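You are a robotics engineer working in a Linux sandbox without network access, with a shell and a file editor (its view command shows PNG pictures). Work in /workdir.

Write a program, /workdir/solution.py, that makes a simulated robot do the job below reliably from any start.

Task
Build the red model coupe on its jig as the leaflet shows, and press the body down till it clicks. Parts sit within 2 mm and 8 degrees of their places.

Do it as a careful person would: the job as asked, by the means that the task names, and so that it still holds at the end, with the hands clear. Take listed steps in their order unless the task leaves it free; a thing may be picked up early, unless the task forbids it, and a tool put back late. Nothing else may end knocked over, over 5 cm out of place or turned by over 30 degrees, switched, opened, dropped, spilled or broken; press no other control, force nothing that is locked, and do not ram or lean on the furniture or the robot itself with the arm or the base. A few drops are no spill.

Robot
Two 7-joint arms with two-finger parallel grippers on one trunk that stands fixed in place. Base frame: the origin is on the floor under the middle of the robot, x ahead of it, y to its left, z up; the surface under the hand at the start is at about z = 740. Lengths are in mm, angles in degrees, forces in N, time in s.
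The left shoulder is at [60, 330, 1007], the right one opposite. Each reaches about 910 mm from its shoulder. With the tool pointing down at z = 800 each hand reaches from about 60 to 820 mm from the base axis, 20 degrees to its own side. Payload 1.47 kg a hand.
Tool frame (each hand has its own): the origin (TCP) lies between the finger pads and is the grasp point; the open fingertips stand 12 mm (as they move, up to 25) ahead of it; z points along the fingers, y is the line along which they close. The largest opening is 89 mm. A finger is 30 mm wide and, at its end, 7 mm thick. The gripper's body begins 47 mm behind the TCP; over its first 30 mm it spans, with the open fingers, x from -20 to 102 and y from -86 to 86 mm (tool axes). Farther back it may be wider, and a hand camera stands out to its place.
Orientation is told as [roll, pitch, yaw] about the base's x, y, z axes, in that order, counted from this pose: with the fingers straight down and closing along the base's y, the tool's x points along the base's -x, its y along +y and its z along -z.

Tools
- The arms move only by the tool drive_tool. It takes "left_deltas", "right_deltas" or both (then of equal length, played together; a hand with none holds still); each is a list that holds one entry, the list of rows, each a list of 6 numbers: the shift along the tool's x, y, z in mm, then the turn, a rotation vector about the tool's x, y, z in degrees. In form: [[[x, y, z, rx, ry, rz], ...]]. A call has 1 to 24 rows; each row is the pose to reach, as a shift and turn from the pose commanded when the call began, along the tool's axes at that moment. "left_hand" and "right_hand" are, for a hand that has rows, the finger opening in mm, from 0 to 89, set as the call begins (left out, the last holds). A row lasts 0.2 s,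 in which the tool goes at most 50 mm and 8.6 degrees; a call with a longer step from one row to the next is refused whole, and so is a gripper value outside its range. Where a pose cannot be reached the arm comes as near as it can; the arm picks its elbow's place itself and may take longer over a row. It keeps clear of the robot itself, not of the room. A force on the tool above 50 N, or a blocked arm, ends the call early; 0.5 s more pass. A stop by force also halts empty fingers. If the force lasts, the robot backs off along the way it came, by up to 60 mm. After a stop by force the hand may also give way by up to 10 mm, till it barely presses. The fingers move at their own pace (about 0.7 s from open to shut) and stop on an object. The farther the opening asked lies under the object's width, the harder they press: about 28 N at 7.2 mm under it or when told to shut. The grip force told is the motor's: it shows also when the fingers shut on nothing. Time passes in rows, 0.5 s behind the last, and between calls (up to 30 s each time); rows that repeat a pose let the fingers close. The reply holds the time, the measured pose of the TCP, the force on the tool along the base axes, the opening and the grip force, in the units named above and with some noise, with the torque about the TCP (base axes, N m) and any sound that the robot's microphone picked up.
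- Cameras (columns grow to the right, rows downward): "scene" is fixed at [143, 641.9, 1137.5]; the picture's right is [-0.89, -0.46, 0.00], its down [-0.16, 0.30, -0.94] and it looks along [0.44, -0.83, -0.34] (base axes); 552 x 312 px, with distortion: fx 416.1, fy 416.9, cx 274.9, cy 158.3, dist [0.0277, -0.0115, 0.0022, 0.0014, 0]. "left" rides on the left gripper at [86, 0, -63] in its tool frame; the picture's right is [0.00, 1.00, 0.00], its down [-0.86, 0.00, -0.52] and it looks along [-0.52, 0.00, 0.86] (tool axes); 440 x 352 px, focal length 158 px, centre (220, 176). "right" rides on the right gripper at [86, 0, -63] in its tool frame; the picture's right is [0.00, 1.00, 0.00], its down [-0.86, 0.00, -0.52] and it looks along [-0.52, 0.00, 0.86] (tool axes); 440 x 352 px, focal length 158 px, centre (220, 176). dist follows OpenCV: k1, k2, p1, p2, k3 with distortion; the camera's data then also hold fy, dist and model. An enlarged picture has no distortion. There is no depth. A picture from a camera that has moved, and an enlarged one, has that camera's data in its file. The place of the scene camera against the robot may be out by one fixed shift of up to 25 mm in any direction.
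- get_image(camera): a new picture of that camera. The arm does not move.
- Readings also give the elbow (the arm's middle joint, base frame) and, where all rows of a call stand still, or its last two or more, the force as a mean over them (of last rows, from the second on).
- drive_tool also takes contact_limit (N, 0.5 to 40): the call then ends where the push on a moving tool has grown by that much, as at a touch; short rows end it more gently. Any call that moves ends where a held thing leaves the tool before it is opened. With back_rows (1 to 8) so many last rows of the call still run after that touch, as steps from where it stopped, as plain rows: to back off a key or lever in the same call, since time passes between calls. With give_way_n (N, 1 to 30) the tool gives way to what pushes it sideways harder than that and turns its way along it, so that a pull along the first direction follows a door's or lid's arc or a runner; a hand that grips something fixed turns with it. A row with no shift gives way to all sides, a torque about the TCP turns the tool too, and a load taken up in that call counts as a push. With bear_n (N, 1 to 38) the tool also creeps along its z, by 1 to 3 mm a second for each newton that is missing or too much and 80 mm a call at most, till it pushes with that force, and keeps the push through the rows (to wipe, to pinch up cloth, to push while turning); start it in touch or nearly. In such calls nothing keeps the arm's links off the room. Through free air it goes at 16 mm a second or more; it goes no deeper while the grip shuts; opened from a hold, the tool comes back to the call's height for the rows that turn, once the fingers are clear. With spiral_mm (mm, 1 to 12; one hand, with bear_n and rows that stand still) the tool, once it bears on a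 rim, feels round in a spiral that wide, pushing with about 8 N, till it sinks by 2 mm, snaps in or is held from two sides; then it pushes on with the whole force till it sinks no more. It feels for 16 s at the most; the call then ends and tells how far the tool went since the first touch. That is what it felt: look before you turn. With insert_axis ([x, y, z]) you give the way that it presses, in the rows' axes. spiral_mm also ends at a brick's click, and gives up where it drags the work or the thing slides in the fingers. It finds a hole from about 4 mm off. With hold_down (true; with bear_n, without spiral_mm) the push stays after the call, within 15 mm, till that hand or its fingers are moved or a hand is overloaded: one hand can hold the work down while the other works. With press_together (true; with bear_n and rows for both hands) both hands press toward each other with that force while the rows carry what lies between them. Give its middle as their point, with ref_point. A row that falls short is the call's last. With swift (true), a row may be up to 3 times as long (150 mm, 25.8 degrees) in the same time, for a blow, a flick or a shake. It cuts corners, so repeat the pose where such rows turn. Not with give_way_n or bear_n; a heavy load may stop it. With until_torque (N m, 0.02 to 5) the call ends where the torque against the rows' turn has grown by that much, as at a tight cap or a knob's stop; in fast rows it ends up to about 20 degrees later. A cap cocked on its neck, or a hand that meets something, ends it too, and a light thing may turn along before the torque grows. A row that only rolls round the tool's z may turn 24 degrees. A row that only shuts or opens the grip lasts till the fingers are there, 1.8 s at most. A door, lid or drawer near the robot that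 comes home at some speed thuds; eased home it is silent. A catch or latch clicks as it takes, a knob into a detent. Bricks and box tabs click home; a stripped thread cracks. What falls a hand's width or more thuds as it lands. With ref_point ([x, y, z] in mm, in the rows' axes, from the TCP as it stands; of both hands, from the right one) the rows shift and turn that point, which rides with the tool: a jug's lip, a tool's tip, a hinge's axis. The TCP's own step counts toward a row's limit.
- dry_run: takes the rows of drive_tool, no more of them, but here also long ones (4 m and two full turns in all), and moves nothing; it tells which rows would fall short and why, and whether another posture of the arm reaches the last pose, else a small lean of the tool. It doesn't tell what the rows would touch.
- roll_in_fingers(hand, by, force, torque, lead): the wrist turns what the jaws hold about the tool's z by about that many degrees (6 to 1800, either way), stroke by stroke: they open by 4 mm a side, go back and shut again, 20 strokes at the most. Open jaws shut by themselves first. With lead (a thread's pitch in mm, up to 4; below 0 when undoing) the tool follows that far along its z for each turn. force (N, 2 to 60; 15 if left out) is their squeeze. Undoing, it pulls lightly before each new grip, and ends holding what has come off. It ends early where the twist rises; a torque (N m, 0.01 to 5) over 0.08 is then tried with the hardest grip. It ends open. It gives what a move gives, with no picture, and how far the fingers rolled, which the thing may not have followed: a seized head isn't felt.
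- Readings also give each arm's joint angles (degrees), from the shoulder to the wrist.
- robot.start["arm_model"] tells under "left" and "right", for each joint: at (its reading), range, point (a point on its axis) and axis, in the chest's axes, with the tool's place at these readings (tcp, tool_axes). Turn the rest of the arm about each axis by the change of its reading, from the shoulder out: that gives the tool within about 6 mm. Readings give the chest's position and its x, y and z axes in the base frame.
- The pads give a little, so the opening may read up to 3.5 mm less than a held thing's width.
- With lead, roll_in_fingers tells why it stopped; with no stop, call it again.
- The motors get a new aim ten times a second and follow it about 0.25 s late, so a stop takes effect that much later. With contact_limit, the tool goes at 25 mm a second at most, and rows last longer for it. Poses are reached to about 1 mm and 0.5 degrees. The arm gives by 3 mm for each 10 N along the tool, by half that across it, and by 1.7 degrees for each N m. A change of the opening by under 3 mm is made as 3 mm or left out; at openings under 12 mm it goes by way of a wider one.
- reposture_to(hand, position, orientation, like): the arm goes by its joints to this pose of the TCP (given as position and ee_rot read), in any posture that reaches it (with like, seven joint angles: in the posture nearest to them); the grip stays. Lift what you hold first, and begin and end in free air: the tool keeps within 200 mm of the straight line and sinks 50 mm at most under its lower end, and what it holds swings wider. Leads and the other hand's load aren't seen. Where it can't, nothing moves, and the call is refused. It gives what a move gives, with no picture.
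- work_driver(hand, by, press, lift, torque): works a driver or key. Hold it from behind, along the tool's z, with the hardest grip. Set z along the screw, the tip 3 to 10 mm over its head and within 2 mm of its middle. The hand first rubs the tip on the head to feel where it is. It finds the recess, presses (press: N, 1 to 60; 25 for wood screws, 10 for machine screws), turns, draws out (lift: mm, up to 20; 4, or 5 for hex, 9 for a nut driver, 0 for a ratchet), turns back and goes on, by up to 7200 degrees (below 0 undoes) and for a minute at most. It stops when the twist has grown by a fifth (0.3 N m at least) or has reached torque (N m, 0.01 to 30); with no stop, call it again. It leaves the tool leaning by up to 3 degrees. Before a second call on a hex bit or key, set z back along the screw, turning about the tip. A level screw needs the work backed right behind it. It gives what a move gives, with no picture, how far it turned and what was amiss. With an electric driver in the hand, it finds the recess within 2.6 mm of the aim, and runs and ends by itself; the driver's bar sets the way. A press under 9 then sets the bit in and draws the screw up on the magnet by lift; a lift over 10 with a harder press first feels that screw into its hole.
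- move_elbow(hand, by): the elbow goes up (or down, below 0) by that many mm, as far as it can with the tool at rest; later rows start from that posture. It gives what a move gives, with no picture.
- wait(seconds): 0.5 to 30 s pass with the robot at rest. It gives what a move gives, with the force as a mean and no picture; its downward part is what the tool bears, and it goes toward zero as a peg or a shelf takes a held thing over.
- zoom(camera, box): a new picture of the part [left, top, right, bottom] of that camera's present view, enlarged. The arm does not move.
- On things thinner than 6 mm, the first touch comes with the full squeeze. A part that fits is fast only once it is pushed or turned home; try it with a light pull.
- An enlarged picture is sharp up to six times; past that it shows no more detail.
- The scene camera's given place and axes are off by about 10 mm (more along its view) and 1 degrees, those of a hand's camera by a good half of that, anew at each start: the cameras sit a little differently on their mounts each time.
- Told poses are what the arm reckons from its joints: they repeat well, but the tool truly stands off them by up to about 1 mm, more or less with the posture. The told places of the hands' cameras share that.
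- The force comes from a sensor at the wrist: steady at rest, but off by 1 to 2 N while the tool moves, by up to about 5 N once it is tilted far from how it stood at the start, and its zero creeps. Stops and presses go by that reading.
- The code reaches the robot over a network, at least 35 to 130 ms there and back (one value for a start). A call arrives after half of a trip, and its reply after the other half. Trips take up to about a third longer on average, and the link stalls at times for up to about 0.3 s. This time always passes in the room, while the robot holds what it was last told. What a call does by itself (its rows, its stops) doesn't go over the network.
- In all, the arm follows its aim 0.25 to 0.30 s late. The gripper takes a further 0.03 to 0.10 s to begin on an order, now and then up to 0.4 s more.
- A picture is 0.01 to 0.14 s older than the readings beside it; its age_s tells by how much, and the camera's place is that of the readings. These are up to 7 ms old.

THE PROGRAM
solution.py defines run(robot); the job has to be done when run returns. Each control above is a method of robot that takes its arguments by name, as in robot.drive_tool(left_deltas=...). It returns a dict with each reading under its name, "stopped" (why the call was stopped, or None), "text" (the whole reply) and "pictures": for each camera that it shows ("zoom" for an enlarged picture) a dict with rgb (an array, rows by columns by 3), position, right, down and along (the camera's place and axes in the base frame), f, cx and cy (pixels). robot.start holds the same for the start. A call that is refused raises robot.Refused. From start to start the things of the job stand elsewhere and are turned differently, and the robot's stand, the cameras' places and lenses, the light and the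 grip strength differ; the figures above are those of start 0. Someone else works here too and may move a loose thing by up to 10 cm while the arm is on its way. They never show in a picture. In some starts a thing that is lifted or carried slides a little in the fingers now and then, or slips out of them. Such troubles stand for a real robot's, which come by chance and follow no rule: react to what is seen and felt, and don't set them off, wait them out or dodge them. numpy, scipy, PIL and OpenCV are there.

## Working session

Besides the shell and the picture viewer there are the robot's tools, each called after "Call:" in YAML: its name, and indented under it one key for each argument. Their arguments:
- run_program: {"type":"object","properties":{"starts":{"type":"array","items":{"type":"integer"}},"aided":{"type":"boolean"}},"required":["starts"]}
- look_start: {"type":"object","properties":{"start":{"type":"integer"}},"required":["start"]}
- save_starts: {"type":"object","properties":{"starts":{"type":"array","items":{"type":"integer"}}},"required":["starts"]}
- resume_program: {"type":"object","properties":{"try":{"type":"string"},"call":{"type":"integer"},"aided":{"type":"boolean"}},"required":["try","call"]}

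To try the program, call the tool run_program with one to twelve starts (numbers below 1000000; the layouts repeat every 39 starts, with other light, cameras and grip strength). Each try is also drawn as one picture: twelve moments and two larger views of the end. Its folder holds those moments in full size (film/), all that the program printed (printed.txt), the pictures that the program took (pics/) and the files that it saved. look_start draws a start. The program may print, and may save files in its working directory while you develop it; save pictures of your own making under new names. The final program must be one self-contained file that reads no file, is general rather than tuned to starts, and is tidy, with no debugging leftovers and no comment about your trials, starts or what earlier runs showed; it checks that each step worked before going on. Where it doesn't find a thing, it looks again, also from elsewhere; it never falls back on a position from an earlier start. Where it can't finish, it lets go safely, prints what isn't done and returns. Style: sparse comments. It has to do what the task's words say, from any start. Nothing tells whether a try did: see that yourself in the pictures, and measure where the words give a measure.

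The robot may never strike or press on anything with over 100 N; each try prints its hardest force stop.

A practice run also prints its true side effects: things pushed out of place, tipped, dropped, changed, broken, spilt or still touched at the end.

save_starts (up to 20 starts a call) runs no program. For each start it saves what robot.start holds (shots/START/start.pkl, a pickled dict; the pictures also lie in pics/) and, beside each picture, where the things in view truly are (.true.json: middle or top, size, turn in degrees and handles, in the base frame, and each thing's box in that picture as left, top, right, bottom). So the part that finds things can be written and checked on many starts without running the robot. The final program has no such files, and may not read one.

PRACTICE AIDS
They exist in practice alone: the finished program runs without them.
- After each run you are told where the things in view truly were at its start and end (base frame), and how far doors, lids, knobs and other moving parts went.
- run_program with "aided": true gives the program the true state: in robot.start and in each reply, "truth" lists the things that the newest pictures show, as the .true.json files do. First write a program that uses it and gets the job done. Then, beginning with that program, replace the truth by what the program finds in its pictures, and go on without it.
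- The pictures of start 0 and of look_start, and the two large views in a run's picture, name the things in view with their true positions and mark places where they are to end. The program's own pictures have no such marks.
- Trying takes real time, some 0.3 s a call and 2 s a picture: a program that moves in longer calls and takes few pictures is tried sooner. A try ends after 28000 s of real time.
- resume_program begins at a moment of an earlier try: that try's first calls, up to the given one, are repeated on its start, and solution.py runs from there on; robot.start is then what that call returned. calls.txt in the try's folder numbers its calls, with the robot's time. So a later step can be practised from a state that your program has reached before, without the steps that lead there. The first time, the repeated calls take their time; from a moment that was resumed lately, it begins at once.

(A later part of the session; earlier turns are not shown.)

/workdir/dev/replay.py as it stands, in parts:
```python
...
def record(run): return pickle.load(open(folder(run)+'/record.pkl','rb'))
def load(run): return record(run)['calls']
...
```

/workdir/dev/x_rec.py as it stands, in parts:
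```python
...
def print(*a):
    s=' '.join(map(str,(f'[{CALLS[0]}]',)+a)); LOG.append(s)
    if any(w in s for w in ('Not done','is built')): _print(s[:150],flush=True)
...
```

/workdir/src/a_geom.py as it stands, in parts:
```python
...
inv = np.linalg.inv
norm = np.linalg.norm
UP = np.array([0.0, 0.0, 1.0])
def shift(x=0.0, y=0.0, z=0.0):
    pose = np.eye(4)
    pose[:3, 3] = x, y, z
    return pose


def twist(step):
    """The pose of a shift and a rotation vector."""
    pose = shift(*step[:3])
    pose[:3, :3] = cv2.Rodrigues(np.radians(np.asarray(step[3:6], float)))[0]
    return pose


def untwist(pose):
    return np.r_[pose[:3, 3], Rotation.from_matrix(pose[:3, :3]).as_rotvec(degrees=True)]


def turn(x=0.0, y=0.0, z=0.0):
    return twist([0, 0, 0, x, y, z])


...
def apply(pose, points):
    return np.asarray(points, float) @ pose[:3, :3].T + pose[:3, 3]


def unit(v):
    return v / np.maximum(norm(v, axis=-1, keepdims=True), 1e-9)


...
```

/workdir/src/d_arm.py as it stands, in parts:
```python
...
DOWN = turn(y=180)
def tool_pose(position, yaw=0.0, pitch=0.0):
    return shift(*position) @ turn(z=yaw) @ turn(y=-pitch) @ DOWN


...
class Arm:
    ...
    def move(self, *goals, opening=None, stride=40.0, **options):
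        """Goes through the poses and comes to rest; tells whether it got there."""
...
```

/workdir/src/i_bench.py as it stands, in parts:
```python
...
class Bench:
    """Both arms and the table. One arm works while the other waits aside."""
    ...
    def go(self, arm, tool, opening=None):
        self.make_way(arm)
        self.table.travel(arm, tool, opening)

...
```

```bash
cd /workdir && dev/lg 5 360 470 150; echo; dev/lg 11 150 400 130
```

```text
[362] pre [ 0.4 -0. -0. ] 0.73
[365] grip 64.4 64.5 [-0.5 -0.2 0.1] [ 0.8 0.2 -0.1]
[369] sight [1. 0.2 0. ] 98 0.58
[370] hand [-0.5 0.1 -0.1] [ 0.1 -0. -0.1] 0.68
[371] lag [ 0.6 -0.1 0.3]
[374] hand [-0.1 -0.1 0. ] [-0.1 -0.2 0. ] 0.7
[374] miss 0.0 [-0.1 0.6 0.5 0.1 -0.3 -0.1] [0.2 0.3 1.5]
[382] straight right [ 20. 26. 0. 103. -17. 56. -130.] [ 7. 23. 14. 103. -7. 55. -126.] [ 0.4 0.1 0.3 -0. 0.2 -0.1] None
[386] check tub [ 0. 0.1 0.2 -0.1 -0.2 -0.2] 0.68 base [0. 0.2 0.5]
[386] ===== seat
[397] examine seat [232 232 232 -17 -48] 0.65 [ 559.5 -170.7 765.6] 1
[397] pick right cost 1.0 own 1.3 direct -0.1 w14 lean 1 roll 0
[400] pre [ 0.3 -0.1 -0. ] 0.73
[403] grip 13.6 13.6 [-0. -0.4 0.4] [0.7 0.5 0.3]
[407] sight [ 0.1 -0. 0. ] 306 0.69
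[408] hand [-0. -0. -0.6] [-0.4 -0.5 0.1] 0.57
[409] lag [ 0.5 0.2 -0. ]
[412] hand [-0. 0.3 0.3] [ 0.5 0.7 -0.9] 0.6
[412] miss 0.0 [-0.1 0.8 0.3 -0.6 0.4 0.9] [0.1 0.6 2.1]
[421] check seat [-2.5 1.5 0.2 -3.2 1.7 2.3] 0.28 base [-0. -0.2 0.3]
[431] check seat [-2.5 0.5 -0.8 -4.3 -0.5 3.5] 0.26 base [ 0. -0.3 0.2]
[431] Trying again: the seat does not sit in its place.
[431] ===== seat
[440] straight right [ 18. 33. 0. 95. 21. 58. 138.] [ 27. 29. -11. 96. 6. 56. 134.] [-1.2 0.8 0.1 -0. 0. -0.1] None
[444] examine seat [ 8 -18 -34 -38 -45] 0.38 [ 640.7 -138.9 760.5] 86
[444] Trying again: no way was found to take the seat.
[444] ===== seat
[446] straight right [ 19. 34. 0. 95. -24. 59. -131.] [ 8. 29. 13. 96. -8. 56. -126.] [-0.1 -0.2 -0.4 -0.1 0.2 -0.1] None
[456] examine seat [29 19 14 13 8] 0.49 [ 645.3 -142.9 767.7] 55
[456] Trying again: no way was found to take the seat.
[456] ===== seat
[466] examine seat [53 53 50 32 27] 0.59 [ 648.9 -138. 758.5] 93
[466] Trying again: no way was found to take the seat.
[466] ===== seat

[150] straight right [-22. -47. 0. 143. -21. 81. 110.] [ -5. -41. -13. 144. -9. 77. 119.] [0.1 0.1 0.1 0. 0.1 0. ] None
[153] pre [ 0.4 0.2 -0. ] 0.65
[156] grip 77.2 77.0 [-0.3 0.3 -0.1] [-0.2 -0.5 0. ]
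[160] sight [ 0.1 0.3 -0.2] 166 0.57
[161] hand [-0. 0. -0.2] [-0. -1.5 -0.5] 0.57
[162] lag [ 0.1 -0.3 0.3]
[165] hand [-0. -0. 0.1] [-0.1 0.5 -0.2] 0.6
[165] miss 0.0 [-0.2 0.2 0. 0.3 0. 0.1] [-0.3 -1. 1.9]
[175] check wheel [ 0.2 -0. -0.1 -0.2 -0. -0.1] 0.61 base [0.6 0.1 0.1]
[175] ===== engine
[177] straight right [ 11. 27. 0. 104. 19. 55. 101.] [ 20. 23. -10. 104. 5. 53. 97.] [-0. 0. -0.5 0. -0.2 0. ] None
[186] examine engine [221 174 77 -10 -74] 0.59 [509. -89.2 753.3] 26
[186] pick right cost 0.7 own 0.5 direct -0.1 w38 lean 26 roll 0
[189] pre [0.5 0.1 0. ] 0.61
[192] grip 36.8 37.6 [-0. 0.4 0.5] [-0.3 -0.5 0. ]
[196] sight [ 0.6 -0. 0.1] 98 0.56
[197] hand [-0. 0.3 -0.8] [ 0.9 0.2 -0.2] 0.69
[198] lag [-0.3 -0.1 -0.4]
[201] hand [-0. -0. 0.1] [0.2 0.1 0.1] 0.7
[201] miss 0.0 [-0.7 0.2 -0.1 0. 0.3 -0.3] [-0.1 -0.5 1.6]
[211] check engin [-0.3 0.2 -0.1 0.1 0.3 -0.3] 0.6 base [-0. 0.2 0.3]
[211] ===== plenum
[213] straight right [ 24. 34. 0. 96. -23. 58. -126.] [ 10. 30. 16. 96. -10. 56. -120.] [-0.1 -0.5 0.4 0.1 0.2 -0.2] None
[225] examine plenum [366 366 366 105 105] 0.71 [736.6 5.2 754.2] 1
[225] pick right cost 2.1 own 1.0 direct 0.7 w30 lean 16 roll 0
[229] pre [0.2 0.4 0. ] 0.74
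[232] grip 30.0 30.1 [0.1 0.5 0.2] [-0.6 -0.4 -0.4]
[236] sight [ 0.1 -0. 0.8] 140 0.67
[237] hand [-0. -0.2 -0.7] [-0.3 -1.7 0. ] 0.73
[238] lag [-0.5 0.7 0.1]
[241] hand [-1.5 0.3 1.4] [-0. -0.1 -0.1] 0.72
[241] miss 1.1 [-0.3 -0.6 -1.2 -0.3 0.3 -0.1] [-0.3 -0.7 1.9]
[249] check plenu [ 1.1 -1.4 -2.4 4.2 -2.9 -0.6] 0.44 base [-0.1 -0.3 0.1]
[251] straight right [ 23. 38. 0. 92. -28. 61. -127.] [ 10. 32. 16. 92. -10. 57. -121.] [-0.4 -0.2 -0.1 0. 0.2 0.1] None
[261] check plenu [ 1.7 -3.4 -0.8 -3.1 -3.4 -0.9] 0.41 base [ 0.2 -0.1 0.6]
[261] Trying again: the plenum does not sit in its place.
[261] ===== plenum
[263] straight right [ 22. 35. 0. 92. 20. 59. 112.] [ 31. 31. -11. 92. 7. 57. 108.] [-0.7 -0. 0. -0.1 0.1 -0. ] None
[273] examine plenum [ 32 -6 -8 -8 -22] 0.38 [638.3 -89.5 787.8] 6
[275] straight right [ 23. 35. 0. 93. -23. 59. -127.] [ 10. 31. 15. 93. -9. 57. -122.] [-1.1 -0.1 -0.5 0. 0.2 0.1] None
[281] check plenu [-1.7 -2.3 1.1 -4.6 -3.7 -1.1] 0.4 base [ 0.2 -0.4 -0.2]
[291] check plenu [ 1.6 -2.7 0.8 -4.8 -3.6 -1.2] 0.37 base [ 0.5 -0. 0.3]
[291] pick right cost 0.9 own 0.9 direct -0.1 w30 lean 6 roll 0
[293] straight right [ 22. 34. 0. 92. 20. 59. 112.] [ 31. 31. -10. 93. 6. 57. 108.] [-0.6 -0.1 -0.1 -0. 0.2 -0. ] None
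[296] pre [ 0.6 -0.2 0. ] 0.29
[299] grip 32.9 30.1 [ 0. -0.2 0.2] [-0.4 -0.6 -0.3]
[302] sight [ 0.3 -0.3 -0. ] 23 0.14
[303] hand [ 1.8 -1.2 7.4] [-0.7 7. 1.4] 0.44
[304] lag [-0.1 0.1 -0.2]
[307] hand [-0.9 -0.4 1.1] [-0.1 -1.2 0.4] 0.46
[307] miss 0.2 [-0.9 -0.6 -1.3 -1.2 -0.1 -0.6] [-0.5 -0.9 -0.5]
[316] check plenu [-2.4 -3.2 -0.2 -1.7 0.9 2. ] 0.29 base [ 0.3 0. -0.1]
[318] straight right [ 23. 38. 0. 92. -27. 61. -157.] [ 8. 32. 18. 93. -12. 57. -150.] [-0.5 -0.2 -0.3 0. -0.1 0.1] None
[327] check plenu [-5.6 -6.1 -0.5 -2.4 0.3 1.5] 0.34 base [-0.1 -0.4 -0.4]
[327] Trying again: the plenum does not sit in its place.
[327] ===== plenum
[337] examine plenum [122 -4 -25 -26 -26] 0.48 [632.9 -85.8 787.8] 4
[337] pick right cost 0.9 own 0.9 direct -0.1 w30 lean 4 roll 0
[341] pre [0.7 0.2 0. ] 0.46
[344] grip 30.8 30.1 [-0. 0.5 0.7] [-0.8 -1.1 1.7]
[348] sight [ 0. -0. -0.1] 51 0.22
[349] hand [ 0.7 -0.2 -1.3] [-0.7 14.9 0.4] 0.5
[350] lag [-0. 0.1 0.3]
[351] said ['stopped in row 9 (right hand): touch'] [-0.7 -0.7 -0.6]
[354] hand [ 0.5 0.6 -0.2] [-0.7 13.3 1.4] 0.55
[354] miss 1.2 [ 0.1 1.2 -0.6 13.3 -0.7 -1.5] [-0.7 -0.9 0. ]
[355] set down inf [451. 7. 739.] 15.0
[358] hand [-0. -0.3 -0.3] [-0.4 0.3 2. ] 0.59
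[359] said ['stopped in row 13 (right hand): touch'] [-0.6 -0.8 0.2]
[361] ===== plenum
[373] examine plenum [387 387 114 1 -32] 0.74 [451.1 7.7 743.9] 0
[373] pick right cost 0.7 own 0.8 direct -0.1 w30 lean 0 roll 0
[377] pre [-0.7 -0.2 -0. ] 0.82
[380] grip 30.0 30.1 [ 1.1 -0.4 0.4] [-0.9 -0.6 -0.2]
[382] said ['stopped in row 4 (right hand): the held thing left the tool; the commanded pose is now the measured one'] [-0.7 -0.5 
[385] sight [-2.7 0.6 0.9] 59 0.26
[386] hand [1.4 0. 6.9] [ 0.8 55.3 -1. ] 0.39
[386] Trying again: the plenum slipped out of the fingers.
[386] LOST plenum [-53. 10. 27.]
[388] ===== plenum
[390] straight right [ 22. 34. 0. 90. 20. 61. -157.] [ 30. 31. -10. 90. 6. 59. -161.] [-0.1 0.1 -0.1 0.2 -0. 0.1] None
[399] straight right [22. 38. 0. 89. 26. 62. -8.] [ 34. 33. -15. 89. 9. 59. -13.] [ 0.2 -0.1 0.4 -0.1 -0.1 -0. ] None
```

```bash
cd /workdir && cd dev && NV=2 C=3 S=1 RAW=1 python3 notes.py 017_start5 hand,check seat 405-431; cd ..; sed -n 408,424p runs/017_start5/calls.txt | cut -c1-200
```

```text
6
408 705.8 s zoom
409 707.9 s drive_tool
410 710.7 s drive_tool
411 710.9 s zoom
412 711.0 s zoom
413 712.3 s drive_tool
414 715.2 s drive_tool
415 717.7 s drive_tool
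416 717.8 s zoom
417 718.0 s zoom
418 723.4 s drive_tool
419 725.1 s drive_tool
420 725.2 s zoom
421 725.4 s zoom
422 727.5 s drive_tool
423 727.7 s zoom
424 727.8 s zoom
```

View /workdir/dev/v.png

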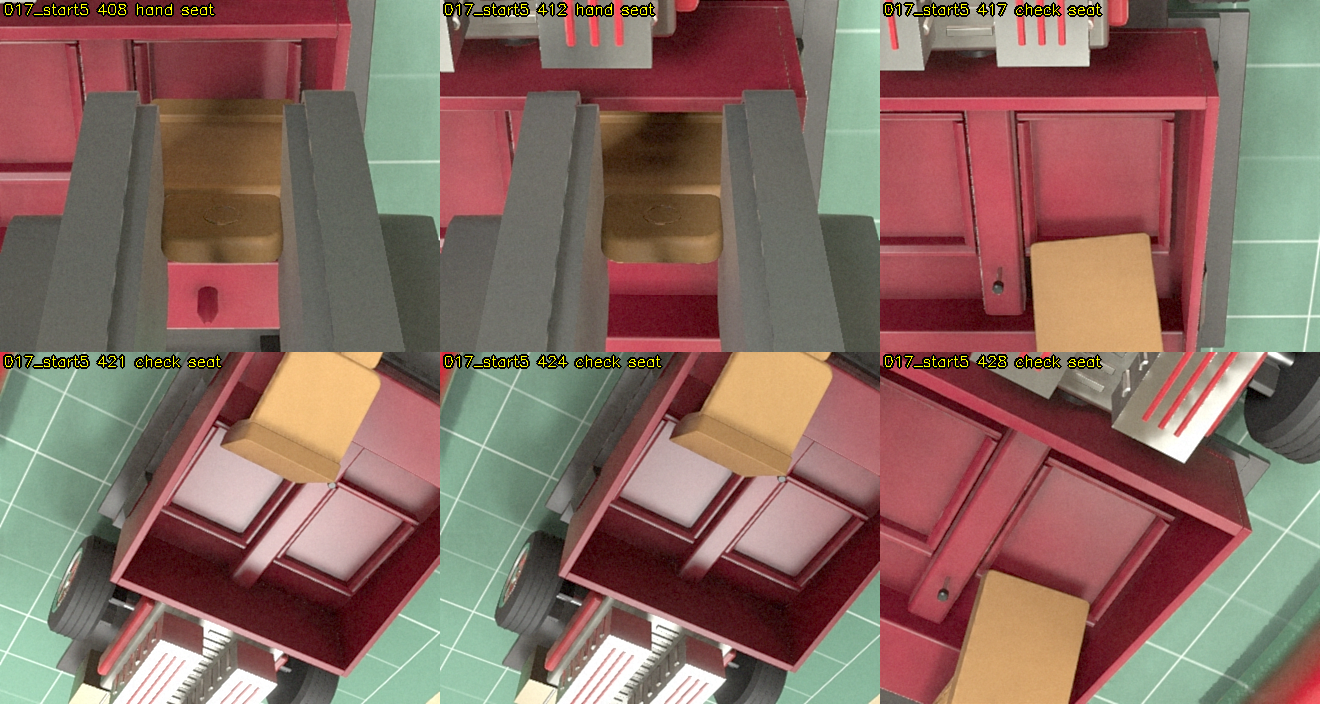

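```bash
cd /workdir/dev && cat > calls.py <<'E'
import sys,pickle,numpy as np
np.set_printoptions(suppress=True,linewidth=200,precision=1)
R=pickle.load(open(f'/workdir/runs/{sys.argv[1]}/record.pkl','rb'))['calls']
for i in range(int(sys.argv[2]),int(sys.argv[3])+1):
    n,kw,r=R[i]
    if n=='zoom': continue
    s='left' if 'left_deltas' in kw or kw.get('hand')=='left' else 'right'
    rows=np.array(kw.get(s+'_deltas',[[[0]*6]])[0])
    print(i,n[:5],s[0],len(rows),rows[-1],{k:(round(v,1) if isinstance(v,float) else v) for k,v in kw.items() if 'deltas' not in k and k not in('position','orientation','like')},r.get(s+'_position'),r.get(s+'_ee_rot'),r.get(s+'_contact_force'),r.get(s+'_opening'),r.get(s+'_grip_force'),r.get('stopped'),r.get('heard',''))
E
python3 calls.py 017_start5 409 416; python3 calls.py 017_start11 236 245
```

```text
409 drive r 6 [-0.3  0.4  7.5  0.4  0.5 -0.1] {'contact_limit': 4.0} [647.7, -123.7, 822.7] [-0.5, 0.2, -90.0] [0.7, 0.8, -0.1] 13.6 20.8 None 
410 drive r 11 [-0.2 -0.3  7.4  0.   0.  -0. ] {'contact_limit': 3.0} [647.5, -123.7, 816.4] [-0.5, 0.1, -90.0] [0.1, 0.6, 2.1] 13.6 20.7 None 
413 drive r 2 [ 0.  0.  0.  0.  0. -0.] {'right_hand': 16.9} [646.6, -124.0, 815.4] [-0.5, 0.1, -90.0] [0.4, 0.9, 0.0] 18.0 2.1 None 
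414 drive r 11 [  0.   0. -22.   0.   0.  -0.] {'contact_limit': 8.0} [646.8, -124.1, 837.1] [-0.5, 0.1, -90.0] [0.5, 0.7, -0.4] 18.0 2.1 None 
415 drive r 6 [-1.9  0.7  1.4 -0.5 -0.3  0. ] {'right_hand': 89.0} [648.0, -125.9, 835.9] [0.0, 0.2, -90.0] [0.7, 0.5, -0.4] 88.8 0.1 None 
238 drive r 6 [-2.2  0.4  6.5  0.3  1.7 -0. ] {'contact_limit': 4.0} [640.1, -89.8, 818.8] [-0.9, 16.6, 179.3] [-0.3, -0.7, -0.2] 30.0 21.8 None 
239 drive r 11 [-1.8  0.5  7.2  0.   0.   0. ] {'contact_limit': 3.0} [640.9, -90.4, 812.4] [-0.8, 16.6, 179.4] [-0.3, -0.7, 1.9] 30.0 22.0 None 
242 drive r 2 [0. 0. 0. 0. 0. 0.] {'right_hand': 33.3} [640.3, -91.1, 811.5] [-0.8, 16.8, 179.4] [-0.1, -1.1, -0.3] 32.4 22.3 None 
243 drive r 11 [  0.  -0. -22.   0.   0.   0.] {'contact_limit': 8.0} [634.4, -90.9, 832.5] [-0.8, 16.9, 179.4] [-0.5, -0.4, -0.7] 32.4 21.5 None 
244 drive r 8 [  9.9  -1.5   4.2  -0.5 -16.8  -0.4] {'right_hand': 89.0} [644.9, -89.4, 831.0] [0.1, 0.3, 179.9] [-0.6, -0.4, -0.2] 88.8 0.0 None 
```

```bash
cd /workdir/dev && NV=2 C=3 S=1 RAW=1 python3 notes.py 017_start11 pre,sight,hand,check plenum 225-250; python3 calls.py 017_start11 229 235
```

```text
6
230 drive r 7 [ 0.3 -0.4 12.1 -0.  -0.   0. ] {'contact_limit': 4.0} [732.3, 5.3, 795.1] [-0.3, 15.9, -163.2] [-0.5, -0.4, -0.3] 36.0 0.2 None 
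231 drive r 14 [-0. -0. 16.  0. -0. -0.] {'contact_limit': 4.0} [736.5, 6.7, 779.4] [-0.3, 15.9, -163.2] [-0.6, -0.3, -0.2] 36.0 0.1 None 
232 drive r 2 [ 0.  0.  0.  0. -0. -0.] {'right_hand': 22.1} [736.5, 6.7, 779.5] [-0.3, 15.9, -163.2] [-0.6, -0.4, -0.4] 30.0 22.2 None 
233 drive r 8 [  3.8  -0.1 -13.5   0.   -0.   -0. ] {'contact_limit': 12.0} [736.7, 6.5, 793.3] [-0.3, 15.9, -163.2] [-0.3, -0.7, -0.4] 30.0 22.2 None 
234 drive r 9 [-106.2   64.6  -63.7   -4.5   -0.6   16.6] {} [641.2, -89.9, 825.4] [-0.3, 15.0, 179.5] [-0.5, -0.4, -0.5] 30.0 22.1 None 
```

View /workdir/dev/v.png

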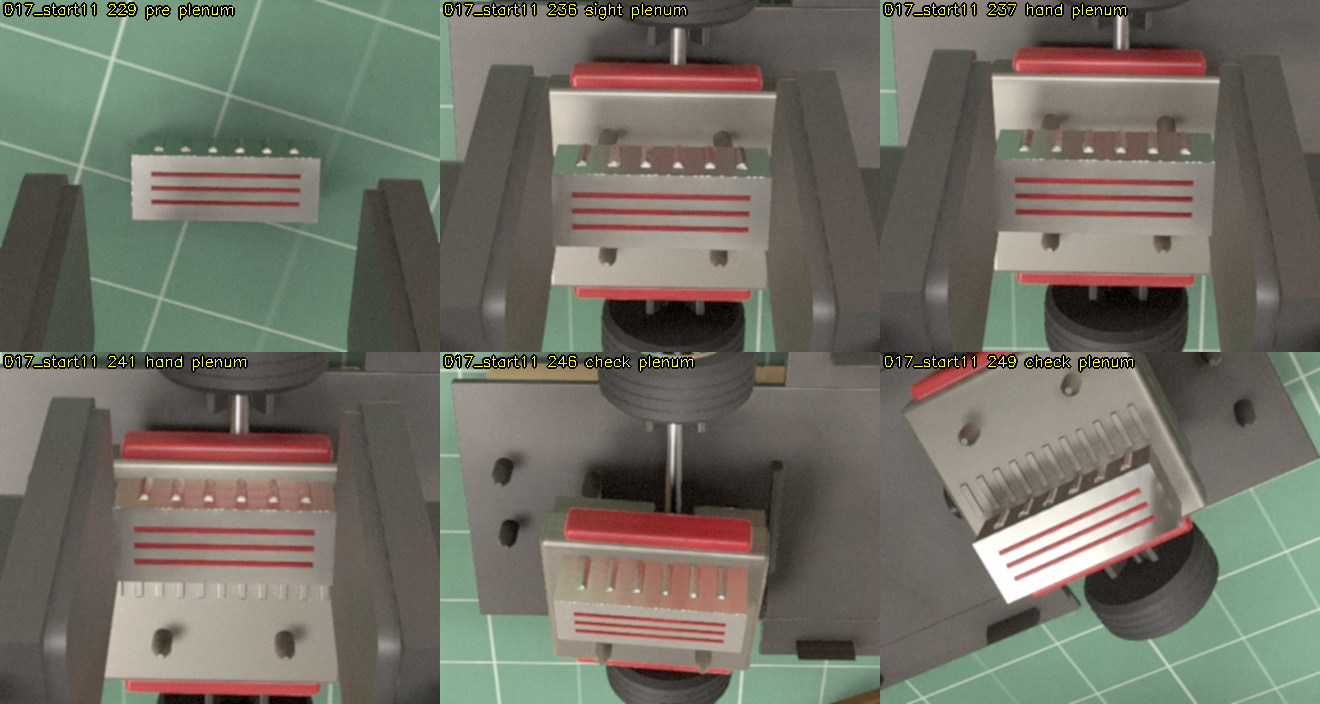

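```bash
cd /workdir/dev && grep -n "=====" ../runs/017_start1/log.txt | head -8; ./lg 1 195 300 120
```

```text
5:[35] ===== wheel set
20:[125] ===== wheel set
25:[139] ===== wheel set
39:[242] ===== engine
51:[278] ===== plenum
95:[350] ===== plenum
139:[420] ===== plenum
167:[483] ===== plenum
[195] straight left [ 20. -8. 0. 102. 0. 83. -69.] [ 23. -7. -3. 102. 4. 84. -70.] [ 0.5 -0.2 0.3 -0. 0. 0.1] None
[208] survey body692,6 tub607,-325 dash494,-247 spar475,-162 seat648,-211 seat712,-233 engi627,258 wing734,-326 whee567,
[218] examine wheel set [ 182 182 181 -121] 0.6 [567.3 362.9 751.7] 7
[218] pick left cost 0.1 own 0.4 direct 0.0 w77 lean 3 roll 0
[221] pre [-0.3 -0.2 -0. ] 0.7
[224] grip 76.8 77.0 [-0.1 -0.5 -0.2] [-0.1 -0.7 0.8]
[228] sight [-0.1 0.1 0.5] 157 0.52
[229] hand [ 0.1 0.2 -0.1] [-0.3 -0.5 0.4] 0.67
[230] lag [0. 0.1 0.5]
[233] hand [ 0. -0. -0.] [ 0.3 -0.3 0.4] 0.68
[233] miss 0.0 [ 0.5 0.1 0.1 0.4 0. -0.3] [-0.2 -1.1 0.1]
[242] check wheel [-0.2 0.3 -0.3 0. -0. -0. ] 0.61 base [ 0.2 -0. -0.6]
[242] ===== engine
[252] examine engine [293 292 217 216 30] 0.66 [627.5 258.7 758.1] 1
[252] pick left cost 0.5 own 0.5 direct 0.2 w38 lean 1 roll 0
[256] pre [ 0.1 0. -0. ] 0.73
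[259] grip 36.8 37.6 [0.5 0.1 0.2] [ 0. -0.5 0.4]
[263] sight [ 0. -0.2 -0.5] 93 0.55
[264] hand [-0. -0.6 -0.2] [-0.2 -0.5 -0.3] 0.65
[265] lag [-0.4 0.1 0.4]
[268] hand [-0. 0. -0.] [0.2 0.2 0.1] 0.67
[268] miss 0.3 [-0. 0.7 0.1 -0.2 -0.1 -0.2] [-0.1 -0.1 1.1]
[272] straight left [ 27. 29. 0. 102. -18. 55. -153.] [ 16. 26. 13. 102. -6. 53. -149.] [-0.3 0.4 0.2 0.1 0.2 -0. ] None
[278] check engin [-0.1 0.5 -0.1 0.7 -0.1 -0.1] 0.65 base [ 0.9 0.2 -0. ]
[278] ===== plenum
[289] examine plenum [334 332 233 99 99] 0.7 [679.5 225.6 752.8] 1
[289] pick left cost 0.6 own 0.8 direct -0.1 w30 lean 1 roll 0
[291] straight left [ 7. 31. 0. 102. 47. 49. 126.] [ 9. 26. -3. 104. 27. 41. 107.] [ 0. 0.2 0.1 0.1 -0.1 -0.3] None
[294] pre [-0.7 -0.1 0. ] 0.75
[297] grip 30.1 30.1 [-0.2 -0.2 -0.1] [ 0.1 -0.3 0.2]
```

```bash
cd /workdir/dev && ./lg 1 298 345 120; python3 calls.py 017_start1 298 330 | cut -c1-190
```

```text
[301] sight [ 1.9 -0. 1.2] 115 0.73
[302] hand [ 0. -0.3 -0.6] [ 0.1 -0.5 -0.3] 0.79
[303] lag [ 0.1 0.1 -0.3]
[304] said ['stopped in row 7 (left hand): touch'] [-0.3 -0.6 1.2]
[305] said ['stopped in row 8 (left hand): touch'] [ 0.1 -0.9 1.2]
[307] hand [0. 0. 0.] [ 0. 0.3 -0. ] 0.77
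[307] miss 0.0 [ 0.7 1.8 3.9 0.4 0.2 -0.1] [ 0.1 -0.9 1.2]
[310] sight [-0.6 -0.2 -0.9] 130 0.71
[311] hand [ 0. -0. -0.] [0. 0.1 0. ] 0.79
[312] lag [ 0.7 -0.4 -0.2]
[313] said ['stopped in row 6 (left hand): touch'] [-0.2 -0.2 1.2]
[314] said ['stopped in row 8 (left hand): touch'] [-0.5 -0.6 0.9]
[316] hand [ 0. -0. -0.] [ 0. -0.1 0. ] 0.77
[316] miss 0.0 [ 0.5 2.2 4.7 -0.1 0.2 -0.2] [-0.5 -0.6 0.9]
[319] sight [-0.2 0. -0.3] 131 0.72
[320] hand [ 0. -0. -0.] [0. 0.1 0. ] 0.8
[321] lag [ 1.7 -0.3 0.2]
[322] said ['stopped in row 7 (left hand): touch'] [-0.5 -0.4 0.8]
[323] said ['stopped in row 6 (left hand): touch'] [ 0. -0.4 1. ]
[325] hand [ 0. -0. -0.] [ 0.1 -0.1 0.1] 0.77
[325] miss 0.0 [ 0.3 1.1 5. -0.1 0.2 -0.3] [ 0. -0.4 1. ]
[328] sight [ 0. -0.2 0.6] 115 0.62
[329] hand [ 0. -0. -0.] [0.1 0.2 0.1] 0.76
[330] lag [ 0.6 0.2 -0.3]
[331] said ['stopped in row 7 (left hand): touch'] [-0.4 -0.5 1.1]
[332] said ['stopped in row 8 (left hand): touch'] [-0.6 -0.3 1.2]
[334] hand [ 0. -0. -0.] [ 0.1 -0.2 0.1] 0.77
[334] miss 0.0 [ 0.4 2.6 4.4 -0. 0.4 -0.4] [-0.6 -0.3 1.2]
[337] sight [0.8 0.1 0.9] 125 0.68
[338] hand [ 0. -0. -0.] [-0.1 0.1 -0.1] 0.77
[339] lag [ 0.9 0.1 -0.6]
[340] said ['stopped in row 7 (left hand): touch'] [-0.3 -0.6 1. ]
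[341] said ['stopped in row 8 (left hand): touch'] [-0.7 -0.3 1.1]
[343] hand [ 0. -0. -0.] [ 0.1 -0.1 0.1] 0.77
[343] miss 0.0 [ 0.1 1.1 3.7 0. 0.4 -0.4] [-0.7 -0.3 1.1]
[344] set down 4.8 [400. 7. 739.] 0.0
298 drive l 8 [ -0.1   0.1 -14.   -0.   -0.   -0. ] {'contact_limit': 12.0} [678.6, 224.3, 790.6] [0.2, -0.4, -160.1] [0.0, -0.4, 0.3] 30.1 21.5 None 
299 drive l 11 [-140.1  125.7  -31.1    0.3    1.2   20.1] {} [590.7, 58.7, 823.7] [0.0, 0.7, -180.0] [-0.4, -0.2, 0.5] 30.1 21.7 None 
303 drive l 6 [ 1.6  0.3  6.3 -0.1  0.5  0.3] {'contact_limit': 4.0} [592.2, 58.6, 817.4] [-0.1, 1.2, 179.5] [-0.3, -0.3, 0.3] 30.1 22.3 None 
304 drive l 11 [-0.2  0.   7.4 -0.   0.   0. ] {'contact_limit': 3.0} [592.4, 58.4, 814.4] [-0.1, 1.2, 179.5] [-0.3, -0.6, 1.2] 30.1 22.5 stopped in row 7 (left hand): the force on the tool 
305 drive l 9 [-0.1  0.   4.1 -0.   0.   0. ] {'contact_limit': 5.2} [593.3, 58.0, 814.3] [0.0, 1.3, 179.5] [0.1, -0.9, 1.2] 30.1 22.6 stopped in row 8 (left hand): the force on the tool cha
308 drive l 6 [  0.2   0.  -10.4  -0.    0.    0. ] {} [593.1, 58.0, 824.3] [0.0, 1.4, 179.5] [-0.2, -0.6, 0.1] 30.1 21.9 None 
312 drive l 6 [-0.6  0.1  7.9 -0.  -0.4 -0. ] {'contact_limit': 4.0} [592.3, 58.0, 816.6] [0.2, 0.9, 179.5] [0.0, -0.2, 0.4] 30.1 22.2 None 
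313 drive l 11 [-0.6 -0.3  7.4  0.  -0.  -0. ] {'contact_limit': 3.0} [592.4, 57.8, 814.3] [0.1, 0.9, 179.5] [-0.2, -0.2, 1.2] 30.1 22.1 stopped in row 6 (left hand): the force on the tool c
314 drive l 11 [-0.4 -0.2  5.   0.  -0.  -0. ] {'contact_limit': 5.2} [593.2, 58.4, 814.4] [0.2, 0.8, 179.5] [-0.5, -0.6, 0.9] 30.1 22.1 stopped in row 8 (left hand): the force on the tool c
317 drive l 6 [ 0.3  0.1 -9.4  0.  -0.  -0. ] {} [593.1, 58.2, 823.8] [0.2, 0.9, 179.5] [-0.3, -0.7, -0.1] 30.1 21.9 None 
321 drive l 6 [-0.3 -0.   7.3 -0.  -0.  -0. ] {'contact_limit': 4.0} [593.1, 58.1, 816.6] [0.2, 0.9, 179.5] [-0.3, -0.8, 0.4] 30.1 21.9 None 
322 drive l 11 [-1.3 -0.2  7.4 -0.   0.   0. ] {'contact_limit': 3.0} [592.4, 58.8, 814.1] [0.2, 0.9, 179.5] [-0.5, -0.4, 0.8] 30.1 21.9 stopped in row 7 (left hand): the force on the tool c
323 drive l 11 [-0.9 -0.2  5.3 -0.   0.   0. ] {'contact_limit': 5.2} [591.9, 58.4, 814.1] [0.1, 0.8, 179.5] [0.0, -0.4, 1.0] 30.1 21.6 stopped in row 6 (left hand): the force on the tool ch
326 drive l 6 [ 0.5  0.1 -9.2 -0.   0.   0. ] {} [591.9, 58.6, 823.1] [0.2, 0.9, 179.5] [-0.4, -0.5, 0.0] 30.1 22.3 None 
330 drive l 6 [ 0.9  0.1  6.4 -0.2 -0.2 -0.2] {'contact_limit': 4.0} [593.0, 58.5, 816.7] [0.2, 0.9, 179.5] [-0.2, -1.0, 0.0] 30.1 21.2 None 
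```

```bash
cd /workdir/dev && cat > st1.py <<'E'
import sys,pickle,glob,numpy as np
sys.path.insert(0,'/workdir/src')
from d_arm import *
np.set_printoptions(suppress=True,linewidth=200,precision=1)
def P(r,s):
    a,b,c=r[s+'_ee_rot']; return shift(*r[s+'_position'])@turn(z=c)@turn(y=b)@turn(x=a)@DOWN
for f in sorted(glob.glob('/workdir/runs/01[57]*/record.pkl')):
    R=pickle.load(open(f,'rb'))['calls']
    for s in('left','right'):
        C=[(i,kw,r) for i,(n,kw,r) in enumerate(R) if n=='drive_tool' and s+'_deltas' in kw and 'refused' not in r]
        for k in range(1,len(C)-4):
            if C[k][2]['stopped'] and not C[k-1][2]['stopped'] and 'force' in C[k][2]['stopped']:
                j=k
                while C[j][2]['stopped']: j+=1
                if C[j][1].get('contact_limit') or s+'_hand' in C[j][1]: continue
                p0=P(C[k-1][2],s); A=p0.copy()
                for m in range(k,j):
                    row=np.array(C[m][1][s+'_deltas'][0]); line=np.vstack([np.linspace(a,b,30) for a,b in zip([0*row[0],*row],row)])
                    A=A@twist(line[norm(line-untwist(inv(A)@P(C[m][2],s)),axis=1).argmin()])
                M=P(C[j-1][2],s)
                T=twist(np.array(C[j][1][s+'_deltas'][0][-1]))
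                E=P(C[j][2],s)@inv(T)
                T2=twist(np.array(C[j+1][1][s+'_deltas'][0][-1]))
                E2=P(C[j+1][2],s)@inv(T@T2)
                rad=unit((M[:3,3]-[60,330*(1 if s=='left' else -1),0])*[1,1,0]); B=np.array([rad,np.cross(UP,rad),UP])
                print(f.split('/')[3][2:3]+f.split('start')[1][:2],s[0],C[k][0],j-k,'meas-line',B@(M-A)[:3,3],'after-line',B@(E-A)[:3,3],'next',B@(E2-A)[:3,3],C[j-1][2][s+'_contact_force'][2], 'gave' in C[j-1][2]['text'])
E
python3 st1.py | head -60; python3 - <<'E'
import pickle
R=pickle.load(open('/workdir/runs/017_start1/record.pkl','rb'))['calls']
print([l for l in R[305][2]['text'].split('\n') if not l.startswith(('left','right','chest'))])
E
```

```text
50/ r 370 1 meas-line [1.  0.3 0. ] after-line [0.6 0.4 0.2] next [0.1 0.3 0.3] 0.6 False
50/ r 378 1 meas-line [ 0.5  0.1 -0. ] after-line [ 0.2 -0.3 -0.1] next [ 0.1 -0.1 -0.5] 0.8 False
50/ r 385 1 meas-line [ 0.4 -0.1  0. ] after-line [ 0.5 -0.1 -0.1] next [ 0.5  0.1 -0.3] 0.7 False
50/ r 391 1 meas-line [ 0.3 -0.1  0. ] after-line [-0.6 -0.1 -0.5] next [-0.4 -0.7 -0.4] 0.5 False
50/ r 399 1 meas-line [ 0.1 -0.1 -0. ] after-line [ 0.2 -0.1 -0.3] next [-0.1 -0.3 -0. ] 0.9 False
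50/ r 406 1 meas-line [0.6 0.9 0. ] after-line [0.5 0.6 0.6] next [0.6 0.1 1.7] 0.9 False
50/ r 414 1 meas-line [-1.   0.8  0. ] after-line [-0.5  0.1  0.4] next [-0.2  0.3 -0.5] 0.6 False
50/ r 510 1 meas-line [ 0.3 -0.  -0. ] after-line [ 0.   0.2 -0.2] next [-0.1 -0.5 -0.1] 0.7 False
50/ r 516 1 meas-line [ 0.4 -0.1  0.3] after-line [-0.2 -0.1 -0.5] next [-0.2 -0.1 -0. ] 1.2 False
50/ r 523 1 meas-line [0.4 0.1 0. ] after-line [ 0.2  0.1 -0.4] next [ 0.6  0.3 -0.1] 1.3 False
50/ r 529 1 meas-line [-0.2 -0.2  0. ] after-line [-0.4  0.2  0.4] next [-0.2  0.2  0.4] 0.1 False
50/ r 536 1 meas-line [ 0.4 -0.1 -0. ] after-line [-0.8 -0.  -0.3] next [-0.4 -0.6  0. ] 0.6 False
50/ r 543 1 meas-line [ 0.7 -0.3 -0. ] after-line [ 0.2 -0.2 -0.5] next [0.4 0.3 0.1] 1.1 False
50/ r 551 1 meas-line [ 0.6 -0.1 -0. ] after-line [-0.2 -0.3 -0.2] next [-0.9 -0.3 -0.3] 1.2 False
56/ l 411 1 meas-line [0.2 0.9 0. ] after-line [-0.   0.6  0.3] next [-0.   0.6 -0.1] 0.4 False
56/ l 419 1 meas-line [ 0.3  0.5 -0. ] after-line [ 0.8 -0.   0. ] next [-0. -0.  0.] 0.3 False
56/ l 427 1 meas-line [ 0.3  0.1 -0. ] after-line [ 0.6 -0.3 -0.5] next [ 0.7  0.  -0.2] 0.6 False
56/ r 473 1 meas-line [ 0.2  0.5 -0. ] after-line [ 0.4 -0.   0.3] next [ 0.3 -0.1 -0.4] 0.0 False
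56/ r 479 1 meas-line [ 0.3 -0.3  0. ] after-line [ 0.2 -0.5 -0.3] next [-0.2  0.  -0.3] 0.2 False
56/ r 486 1 meas-line [0.7 0.1 0. ] after-line [ 0.3  0.2 -0. ] next [ 0.3  0.  -0.4] 0.5 False
56/ r 494 1 meas-line [ 0.   0.4 -0. ] after-line [0.1 0.  0.4] next [0.1 0.2 0.3] 0.0 False
56/ r 500 1 meas-line [-0.1 -0.1 -0. ] after-line [-0.2  0.2  0.1] next [0.1 0.2 0.1] 0.2 False
56/ r 506 1 meas-line [-0.2 -0.4 -0. ] after-line [-0.5 -0.6 -0.2] next [-0.4  0.2 -0.5] 0.2 False
56/ r 544 2 meas-line [ 0.2 -0.1  0. ] after-line [-0.   0.3  0.1] next [0.1 0.2 0.2] 0.4 False
56/ r 552 2 meas-line [ 0.3  0.  -0. ] after-line [ 0.1  0.  -0.2] next [ 0.4 -0.2  0.1] 0.7 False
56/ r 561 1 meas-line [-0.1  0.1  0.1] after-line [-0.3 -0.  -0.4] next [-0.1  0.   0.1] 0.4 False
56/ r 568 1 meas-line [-0.   0.1  0. ] after-line [ 0.2 -0.1 -0.3] next [0.6 0.1 0.6] 0.4 False
56/ r 575 1 meas-line [0.3 0.1 0. ] after-line [-0.8 -0.  -0.1] next [-0.3 -0.1  0.4] 0.6 False
56/ r 582 1 meas-line [0.4 0.  0. ] after-line [ 0.1  0.1 -0.6] next [ 0.3  0.4 -0.4] 0.1 False
56/ r 590 1 meas-line [0.3 0.1 0. ] after-line [-0.8 -0.4 -0.2] next [-0.5 -0.2  0.1] 0.5 False
58/ r 461 1 meas-line [0.7 0.  0. ] after-line [-0.4  0.2 -0.1] next [ 0.1  0.6 -0.6] 0.6 False
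71/ l 304 2 meas-line [ 1.3 -0.  -0. ] after-line [ 1.1 -0.1 -0.4] next [ 0.7 -0.1 -0.2] 1.2 False
71/ l 313 2 meas-line [0.8 0.8 0.1] after-line [0.6 0.5 0.1] next [0.8 0.5 0.2] 0.9 False
71/ l 322 2 meas-line [-0.8 -0.2  0.1] after-line [-1.2 -0.1 -0.1] next [-1.1  0.  -0.1] 1.0 False
71/ l 331 2 meas-line [ 0.7 -0.  -0. ] after-line [ 0.7 -0.4 -0.2] next [ 0.3 -0.  -0.6] 1.2 False
71/ l 340 2 meas-line [ 0.8  0.2 -0.1] after-line [0.6 0.5 0.1] next [ 1.3  0.1 -0.4] 1.1 False
71/ l 375 2 meas-line [ 1.  -0.3  0.1] after-line [ 1.  -0.1 -0.2] next [ 1.4 -0.3 -0.3] 1.1 False
71/ l 383 2 meas-line [0.5 0.5 0.2] after-line [ 0.   0.6 -0.3] next [ 0.1  0.9 -0.1] 1.0 False
71/ l 392 2 meas-line [ 0.7 -0.3 -0. ] after-line [ 0.9 -0.1 -0.1] next [ 0.6 -0.3 -0.2] 0.7 False
71/ l 401 2 meas-line [ 0.4 -0.1  0. ] after-line [0.3 0.  0. ] next [-0.2 -0.1  0.2] 1.0 False
71/ l 410 2 meas-line [ 0.4  0.2 -0.1] after-line [ 0.4  0.3 -0. ] next [-0.5  1.4  0. ] 1.4 False
71/ l 445 2 meas-line [0.6 0.3 0.1] after-line [ 0.6  0.7 -0.4] next [ 0.5  0.7 -0. ] 1.1 False
71/ l 453 2 meas-line [ 0.3 -0.7  0.1] after-line [ 0.6 -0.8 -0.2] next [ 1.  -0.6 -0.1] 1.0 False
717 l 302 1 meas-line [ 1.3 -0.1  0.7] after-line [ 1.6 -0.6  1.2] next [1.2 0.3 1.4] -0.1 False
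717 r 673 2 meas-line [ 1.1 -0.3 -0. ] after-line [-0.4 -0.4 -0.6] next [-0.2 -0.5 -0.1] 0.5 False
717 r 681 2 meas-line [0.3 0.1 0. ] after-line [ 0.3  0.  -0.7] next [-0.1 -0.3  0. ] 0.4 False
717 r 689 2 meas-line [ 0.9 -0.1  0. ] after-line [ 0.1 -0.5 -0.1] next [0.1 0.1 0.1] 0.7 False
717 r 698 2 meas-line [1.2 0.1 0.1] after-line [ 0.9 -0.4 -0.6] next [ 0.9 -0.6  0.3] 0.6 False
717 r 705 2 meas-line [-0.5 -0.   0. ] after-line [-1.3  0.1 -1. ] next [-1.9 -1.2 -0.6] 0.4 False
74/ r 582 2 meas-line [ 0.8  0.2 -0. ] after-line [ 0.7 -0.1 -0.3] next [ 1.1 -0.4 -0.1] 0.8 False
74/ r 591 2 meas-line [0.1 0.1 0. ] after-line [ 0.2  0.7 -0.1] next [ 0.5  0.9 -0.5] 1.0 False
74/ r 600 2 meas-line [-0.3 -0.   0.1] after-line [-0.5  0.  -0.9] next [-0.  -0.3  0. ] 1.0 False
74/ r 609 2 meas-line [0.1 0.1 0. ] after-line [-0.2  1.1 -0.1] next [ 0.1  0.8 -0.1] 0.9 False
77/ r 278 1 meas-line [ 1.7 -0.4  1. ] after-line [ 2.  -0.2  1.3] next [ 2.1 -0.3  0.6] 0.4 False
['clock: 477.0', "stopped in row 8 (left hand): the force on the tool changed by as much as was asked; the commanded pose now lies on the row's line, as far along as the tool got"]
```

```bash
cd /workdir && cat dev/build.py && cat > dev/x_srv.py <<'E'
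def run(robot):
    np.set_printoptions(suppress=True,precision=2,linewidth=200)
    rng=np.random.default_rng(0)
    b=Bench(robot)
    for arm,pos,yaw in ((b.arms[1],(590,50,900),180),(b.arms[0],(630,-120,900),-90)):
        T=tool_pose(pos,yaw)
        b.go(arm,shift(z=10)@T,30)
        pt=np.array([0,0,30.])
        for mode in ('flat','desc','hold'):
            E=[]
            for i in range(8):
                G=shift(*rng.normal(size=2)*3,0)@T
                arm.move(shift(*rng.normal(size=2)*.7,9)@G,stride=4)
                arm.move(shift(z=2)@G,stride=4,contact_limit=4); e=[]
                err=lambda:(apply(arm.pose,pt)-apply(G,pt))[:2]
                e.append(err())
                for k in range(3):
                    arm.move(shift(*-err()*(mode!='hold'),-.7*(mode=='desc'))@arm.aim,contact_limit=4); e.append(err())
                for k in range(2):
                    arm.move(shift(z=-2)@arm.aim,stride=1,contact_limit=3); e.append(err())
                E.append(e)
            E=np.array(E); print(arm.side,mode,'x',np.sqrt((E**2).mean(0))[:,0],'y',np.sqrt((E**2).mean(0))[:,1],'mean',E.mean(0)[-2]); print('   ',E[0,:,0],E[1,:,0])
E
python3 dev/build.py dev/x_srv.py
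```

```text
"""usage: build.py [--final] [extra.py ...]; joins src/*.py into solution.py. Lines ending in #DEV are dropped in the final build."""
import sys,glob,re
final='--final' in sys.argv
out=''
for f in sorted(glob.glob('/workdir/src/[a-z]_*.py'))+[a for a in sys.argv[1:] if a.endswith('.py')]:
    t=''
    for l in open(f):
        if re.match(r'from [a-z]_\w+ import',l): continue
        if final and l.rstrip().endswith('#DEV'): continue
        t+=l
    out+=t.strip('\n')+'\n\n\n'
open('/workdir/solution.py','w').write(out.rstrip('\n')+'\n')
compile(out,'solution.py','exec')
```

Call:
run_program:
  starts: [1]

```text
start 1: the program ran to its end; ended at 571 s after 343 calls; force stops 0; side effects: none; picture: runs/018_start1/film.png
truly, at the start (base frame, mm): wheel set middle [565.0, 301.0, 759.0], turned -174.0 degrees; wheel set middle [693.0, 338.0, 753.0], turned 83.0 degrees; engine block middle [627.0, 257.0, 760.0], turned 61.0 degrees; intake plenum middle [501.0, 111.0, 754.0], turned -128.0 degrees; intake plenum middle [679.0, 224.0, 754.0], turned -70.0 degrees; rear silencer middle [482.0, 159.0, 756.0], turned -107.0 degrees; spare wheel middle [475.0, -163.0, 751.0], turned 74.0 degrees; cockpit tub middle [607.0, -327.0, 755.0], turned -152.0 degrees; tan bucket seat middle [712.0, -234.0, 766.0], turned -10.0 degrees; tan bucket seat middle [648.0, -212.0, 766.0], turned -91.0 degrees; cockpit dashboard middle [494.0, -248.0, 757.0], turned 150.0 degrees; rear wing middle [734.0, -328.0, 746.0], turned 64.0 degrees; coupe body middle [692.0, 5.0, 770.0], turned -90.0 degrees; black floor pan middle [580.0, 5.0, 769.0], turned -90.0 degrees; coupe project board middle [620.0, 5.0, 753.0], turned -90.0 degrees
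truly, at the end (base frame, mm): wheel set middle [565.0, 301.0, 759.0], turned -174.0 degrees; wheel set middle [693.0, 338.0, 753.0], turned 83.0 degrees; engine block middle [627.0, 257.0, 760.0], turned 61.0 degrees; intake plenum middle [501.0, 111.0, 754.0], turned -128.0 degrees; intake plenum middle [679.0, 224.0, 754.0], turned -70.0 degrees; rear silencer middle [482.0, 159.0, 756.0], turned -107.0 degrees; spare wheel middle [475.0, -163.0, 751.0], turned 74.0 degrees; cockpit tub middle [607.0, -327.0, 755.0], turned -152.0 degrees; tan bucket seat middle [712.0, -234.0, 766.0], turned -10.0 degrees; tan bucket seat middle [648.0, -212.0, 766.0], turned -91.0 degrees; cockpit dashboard middle [494.0, -248.0, 757.0], turned 150.0 degrees; rear wing middle [734.0, -328.0, 746.0], turned 64.0 degrees; coupe body middle [692.0, 5.0, 770.0], turned -90.0 degrees; black floor pan middle [580.0, 5.0, 769.0], turned -90.0 degrees; coupe project board middle [620.0, 5.0, 753.0], turned -90.0 degrees; coupe leaflet middle [882.0, 49.0, 873.0], turned -90.0 degrees
  straight right [  25.  -24.    0.  121.  -18.   76. -155.] [  43.  -15.  -16.  121.   -4.   74. -151.] [-0.3  0.1 -0.3  0.1 -0.2  0.1] None
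left flat x [0.33 0.41 0.59 0.34 0.4  0.4 ] y [0.32 0.31 0.57 0.27 0.37 0.41] mean [-0.2  -0.09]
    [ 0.39  0.39 -0.91  0.39  0.39  0.19] [-0.13 -0.13  0.47 -0.13 -0.53 -0.13]
left desc x [0.36 0.43 0.3  0.42 0.47 0.39] y [0.2  0.37 0.26 0.51 0.49 0.51] mean [-0.29 -0.34]
    [ 0.34 -0.56  0.24  0.34 -0.36  0.04] [ 0.33  0.23  0.23 -0.77 -0.87 -0.67]
left hold x [0.26 0.23 0.23 0.23 0.23 0.15] y [0.38 0.36 0.36 0.37 0.27 0.25] mean [0.17 0.19]
    [-0.17 -0.02 -0.02 -0.02  0.08 -0.12] [-0.03 -0.03 -0.03 -0.03  0.17 -0.03]
right flat x [0.33 0.32 0.42 0.3  0.67 0.59] y [0.39 0.32 0.31 0.46 0.59 0.54] mean [ 0.11 -0.02]
    [ 0.23  0.23  0.23 -0.07 -0.97 -0.77] [ 0.61 -0.39 -0.39  0.41  0.61  0.61]
right desc x [0.26 0.44 0.29 0.43 0.49 0.56] y [0.59 0.35 0.43 0.6  0.51 0.59] mean [ 0.21 -0.03]
    [ 0.12 -0.73  0.52  0.22 -0.28 -0.58] [-0.26 -0.16 -0.16  0.94  1.14  1.14]
right hold x [0.34 0.35 0.34 0.34 0.24 0.16] y [0.69 0.68 0.69 0.7  0.66 0.63] mean [-0.08 -0.62]
    [-0.52 -0.52 -0.52 -0.52 -0.22 -0.22] [-0.24 -0.24 -0.14 -0.14 -0.04 -0.14]
```

```bash
cd /workdir/dev && grep -c "touch" ../runs/017*/log.txt; grep -h -A3 " lag " ../runs/017*/log.txt | grep -v hand | awk '/ lag /{n=0} /touch/{n++} / miss /{if(n==1) print}' | tr -s ' ' | cut -c1-80; grep -E "seat|Trying|LOST|left the" ../runs/017_start7/log.txt | tr -s ' ' | cut -c1-220 | head -14; NV=3 C=3 S=330 N=3 python3 crop.py 017_start7 examine seat
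```

```text
../runs/017_start1/log.txt:28
../runs/017_start11/log.txt:2
../runs/017_start16/log.txt:5
../runs/017_start17/log.txt:16
../runs/017_start2/log.txt:6
../runs/017_start4/log.txt:14
../runs/017_start5/log.txt:3
../runs/017_start7/log.txt:2
[94] survey body742,-93 tub644,-275 dash542,-402 spar643,65 seat513,-151 engi774,167 wing511,-223 whee643,236 whee552,113 sile695,162 plen831,-128 plen533,-13 seat740,-402
[279] Trying again: the fingers did not get down to the plenum.
[326] Trying again: the plenum has moved.
[389] survey body743,-93 tub645,-275 dash543,-402 spar643,65 seat514,-151 wing512,-223 sile695,162 plen435,64 seat739,-400
[588] ===== seat
[596] examine seat [177 176 13 11 -37] 0.61 [ 745.2 -399.3 751. ] 79
[596] Trying again: no way was found to take the seat.
[596] ===== seat
[607] examine seat [190 190 188 11 0] 0.61 [ 745.2 -399.4 751.2] 79
[607] Trying again: no way was found to take the seat.
[607] ===== seat
[617] examine seat [207 207 207 10 -5] 0.64 [ 745.2 -399.4 751.2] 79
[617] Trying again: no way was found to take the seat.
[617] ===== seat
27
```

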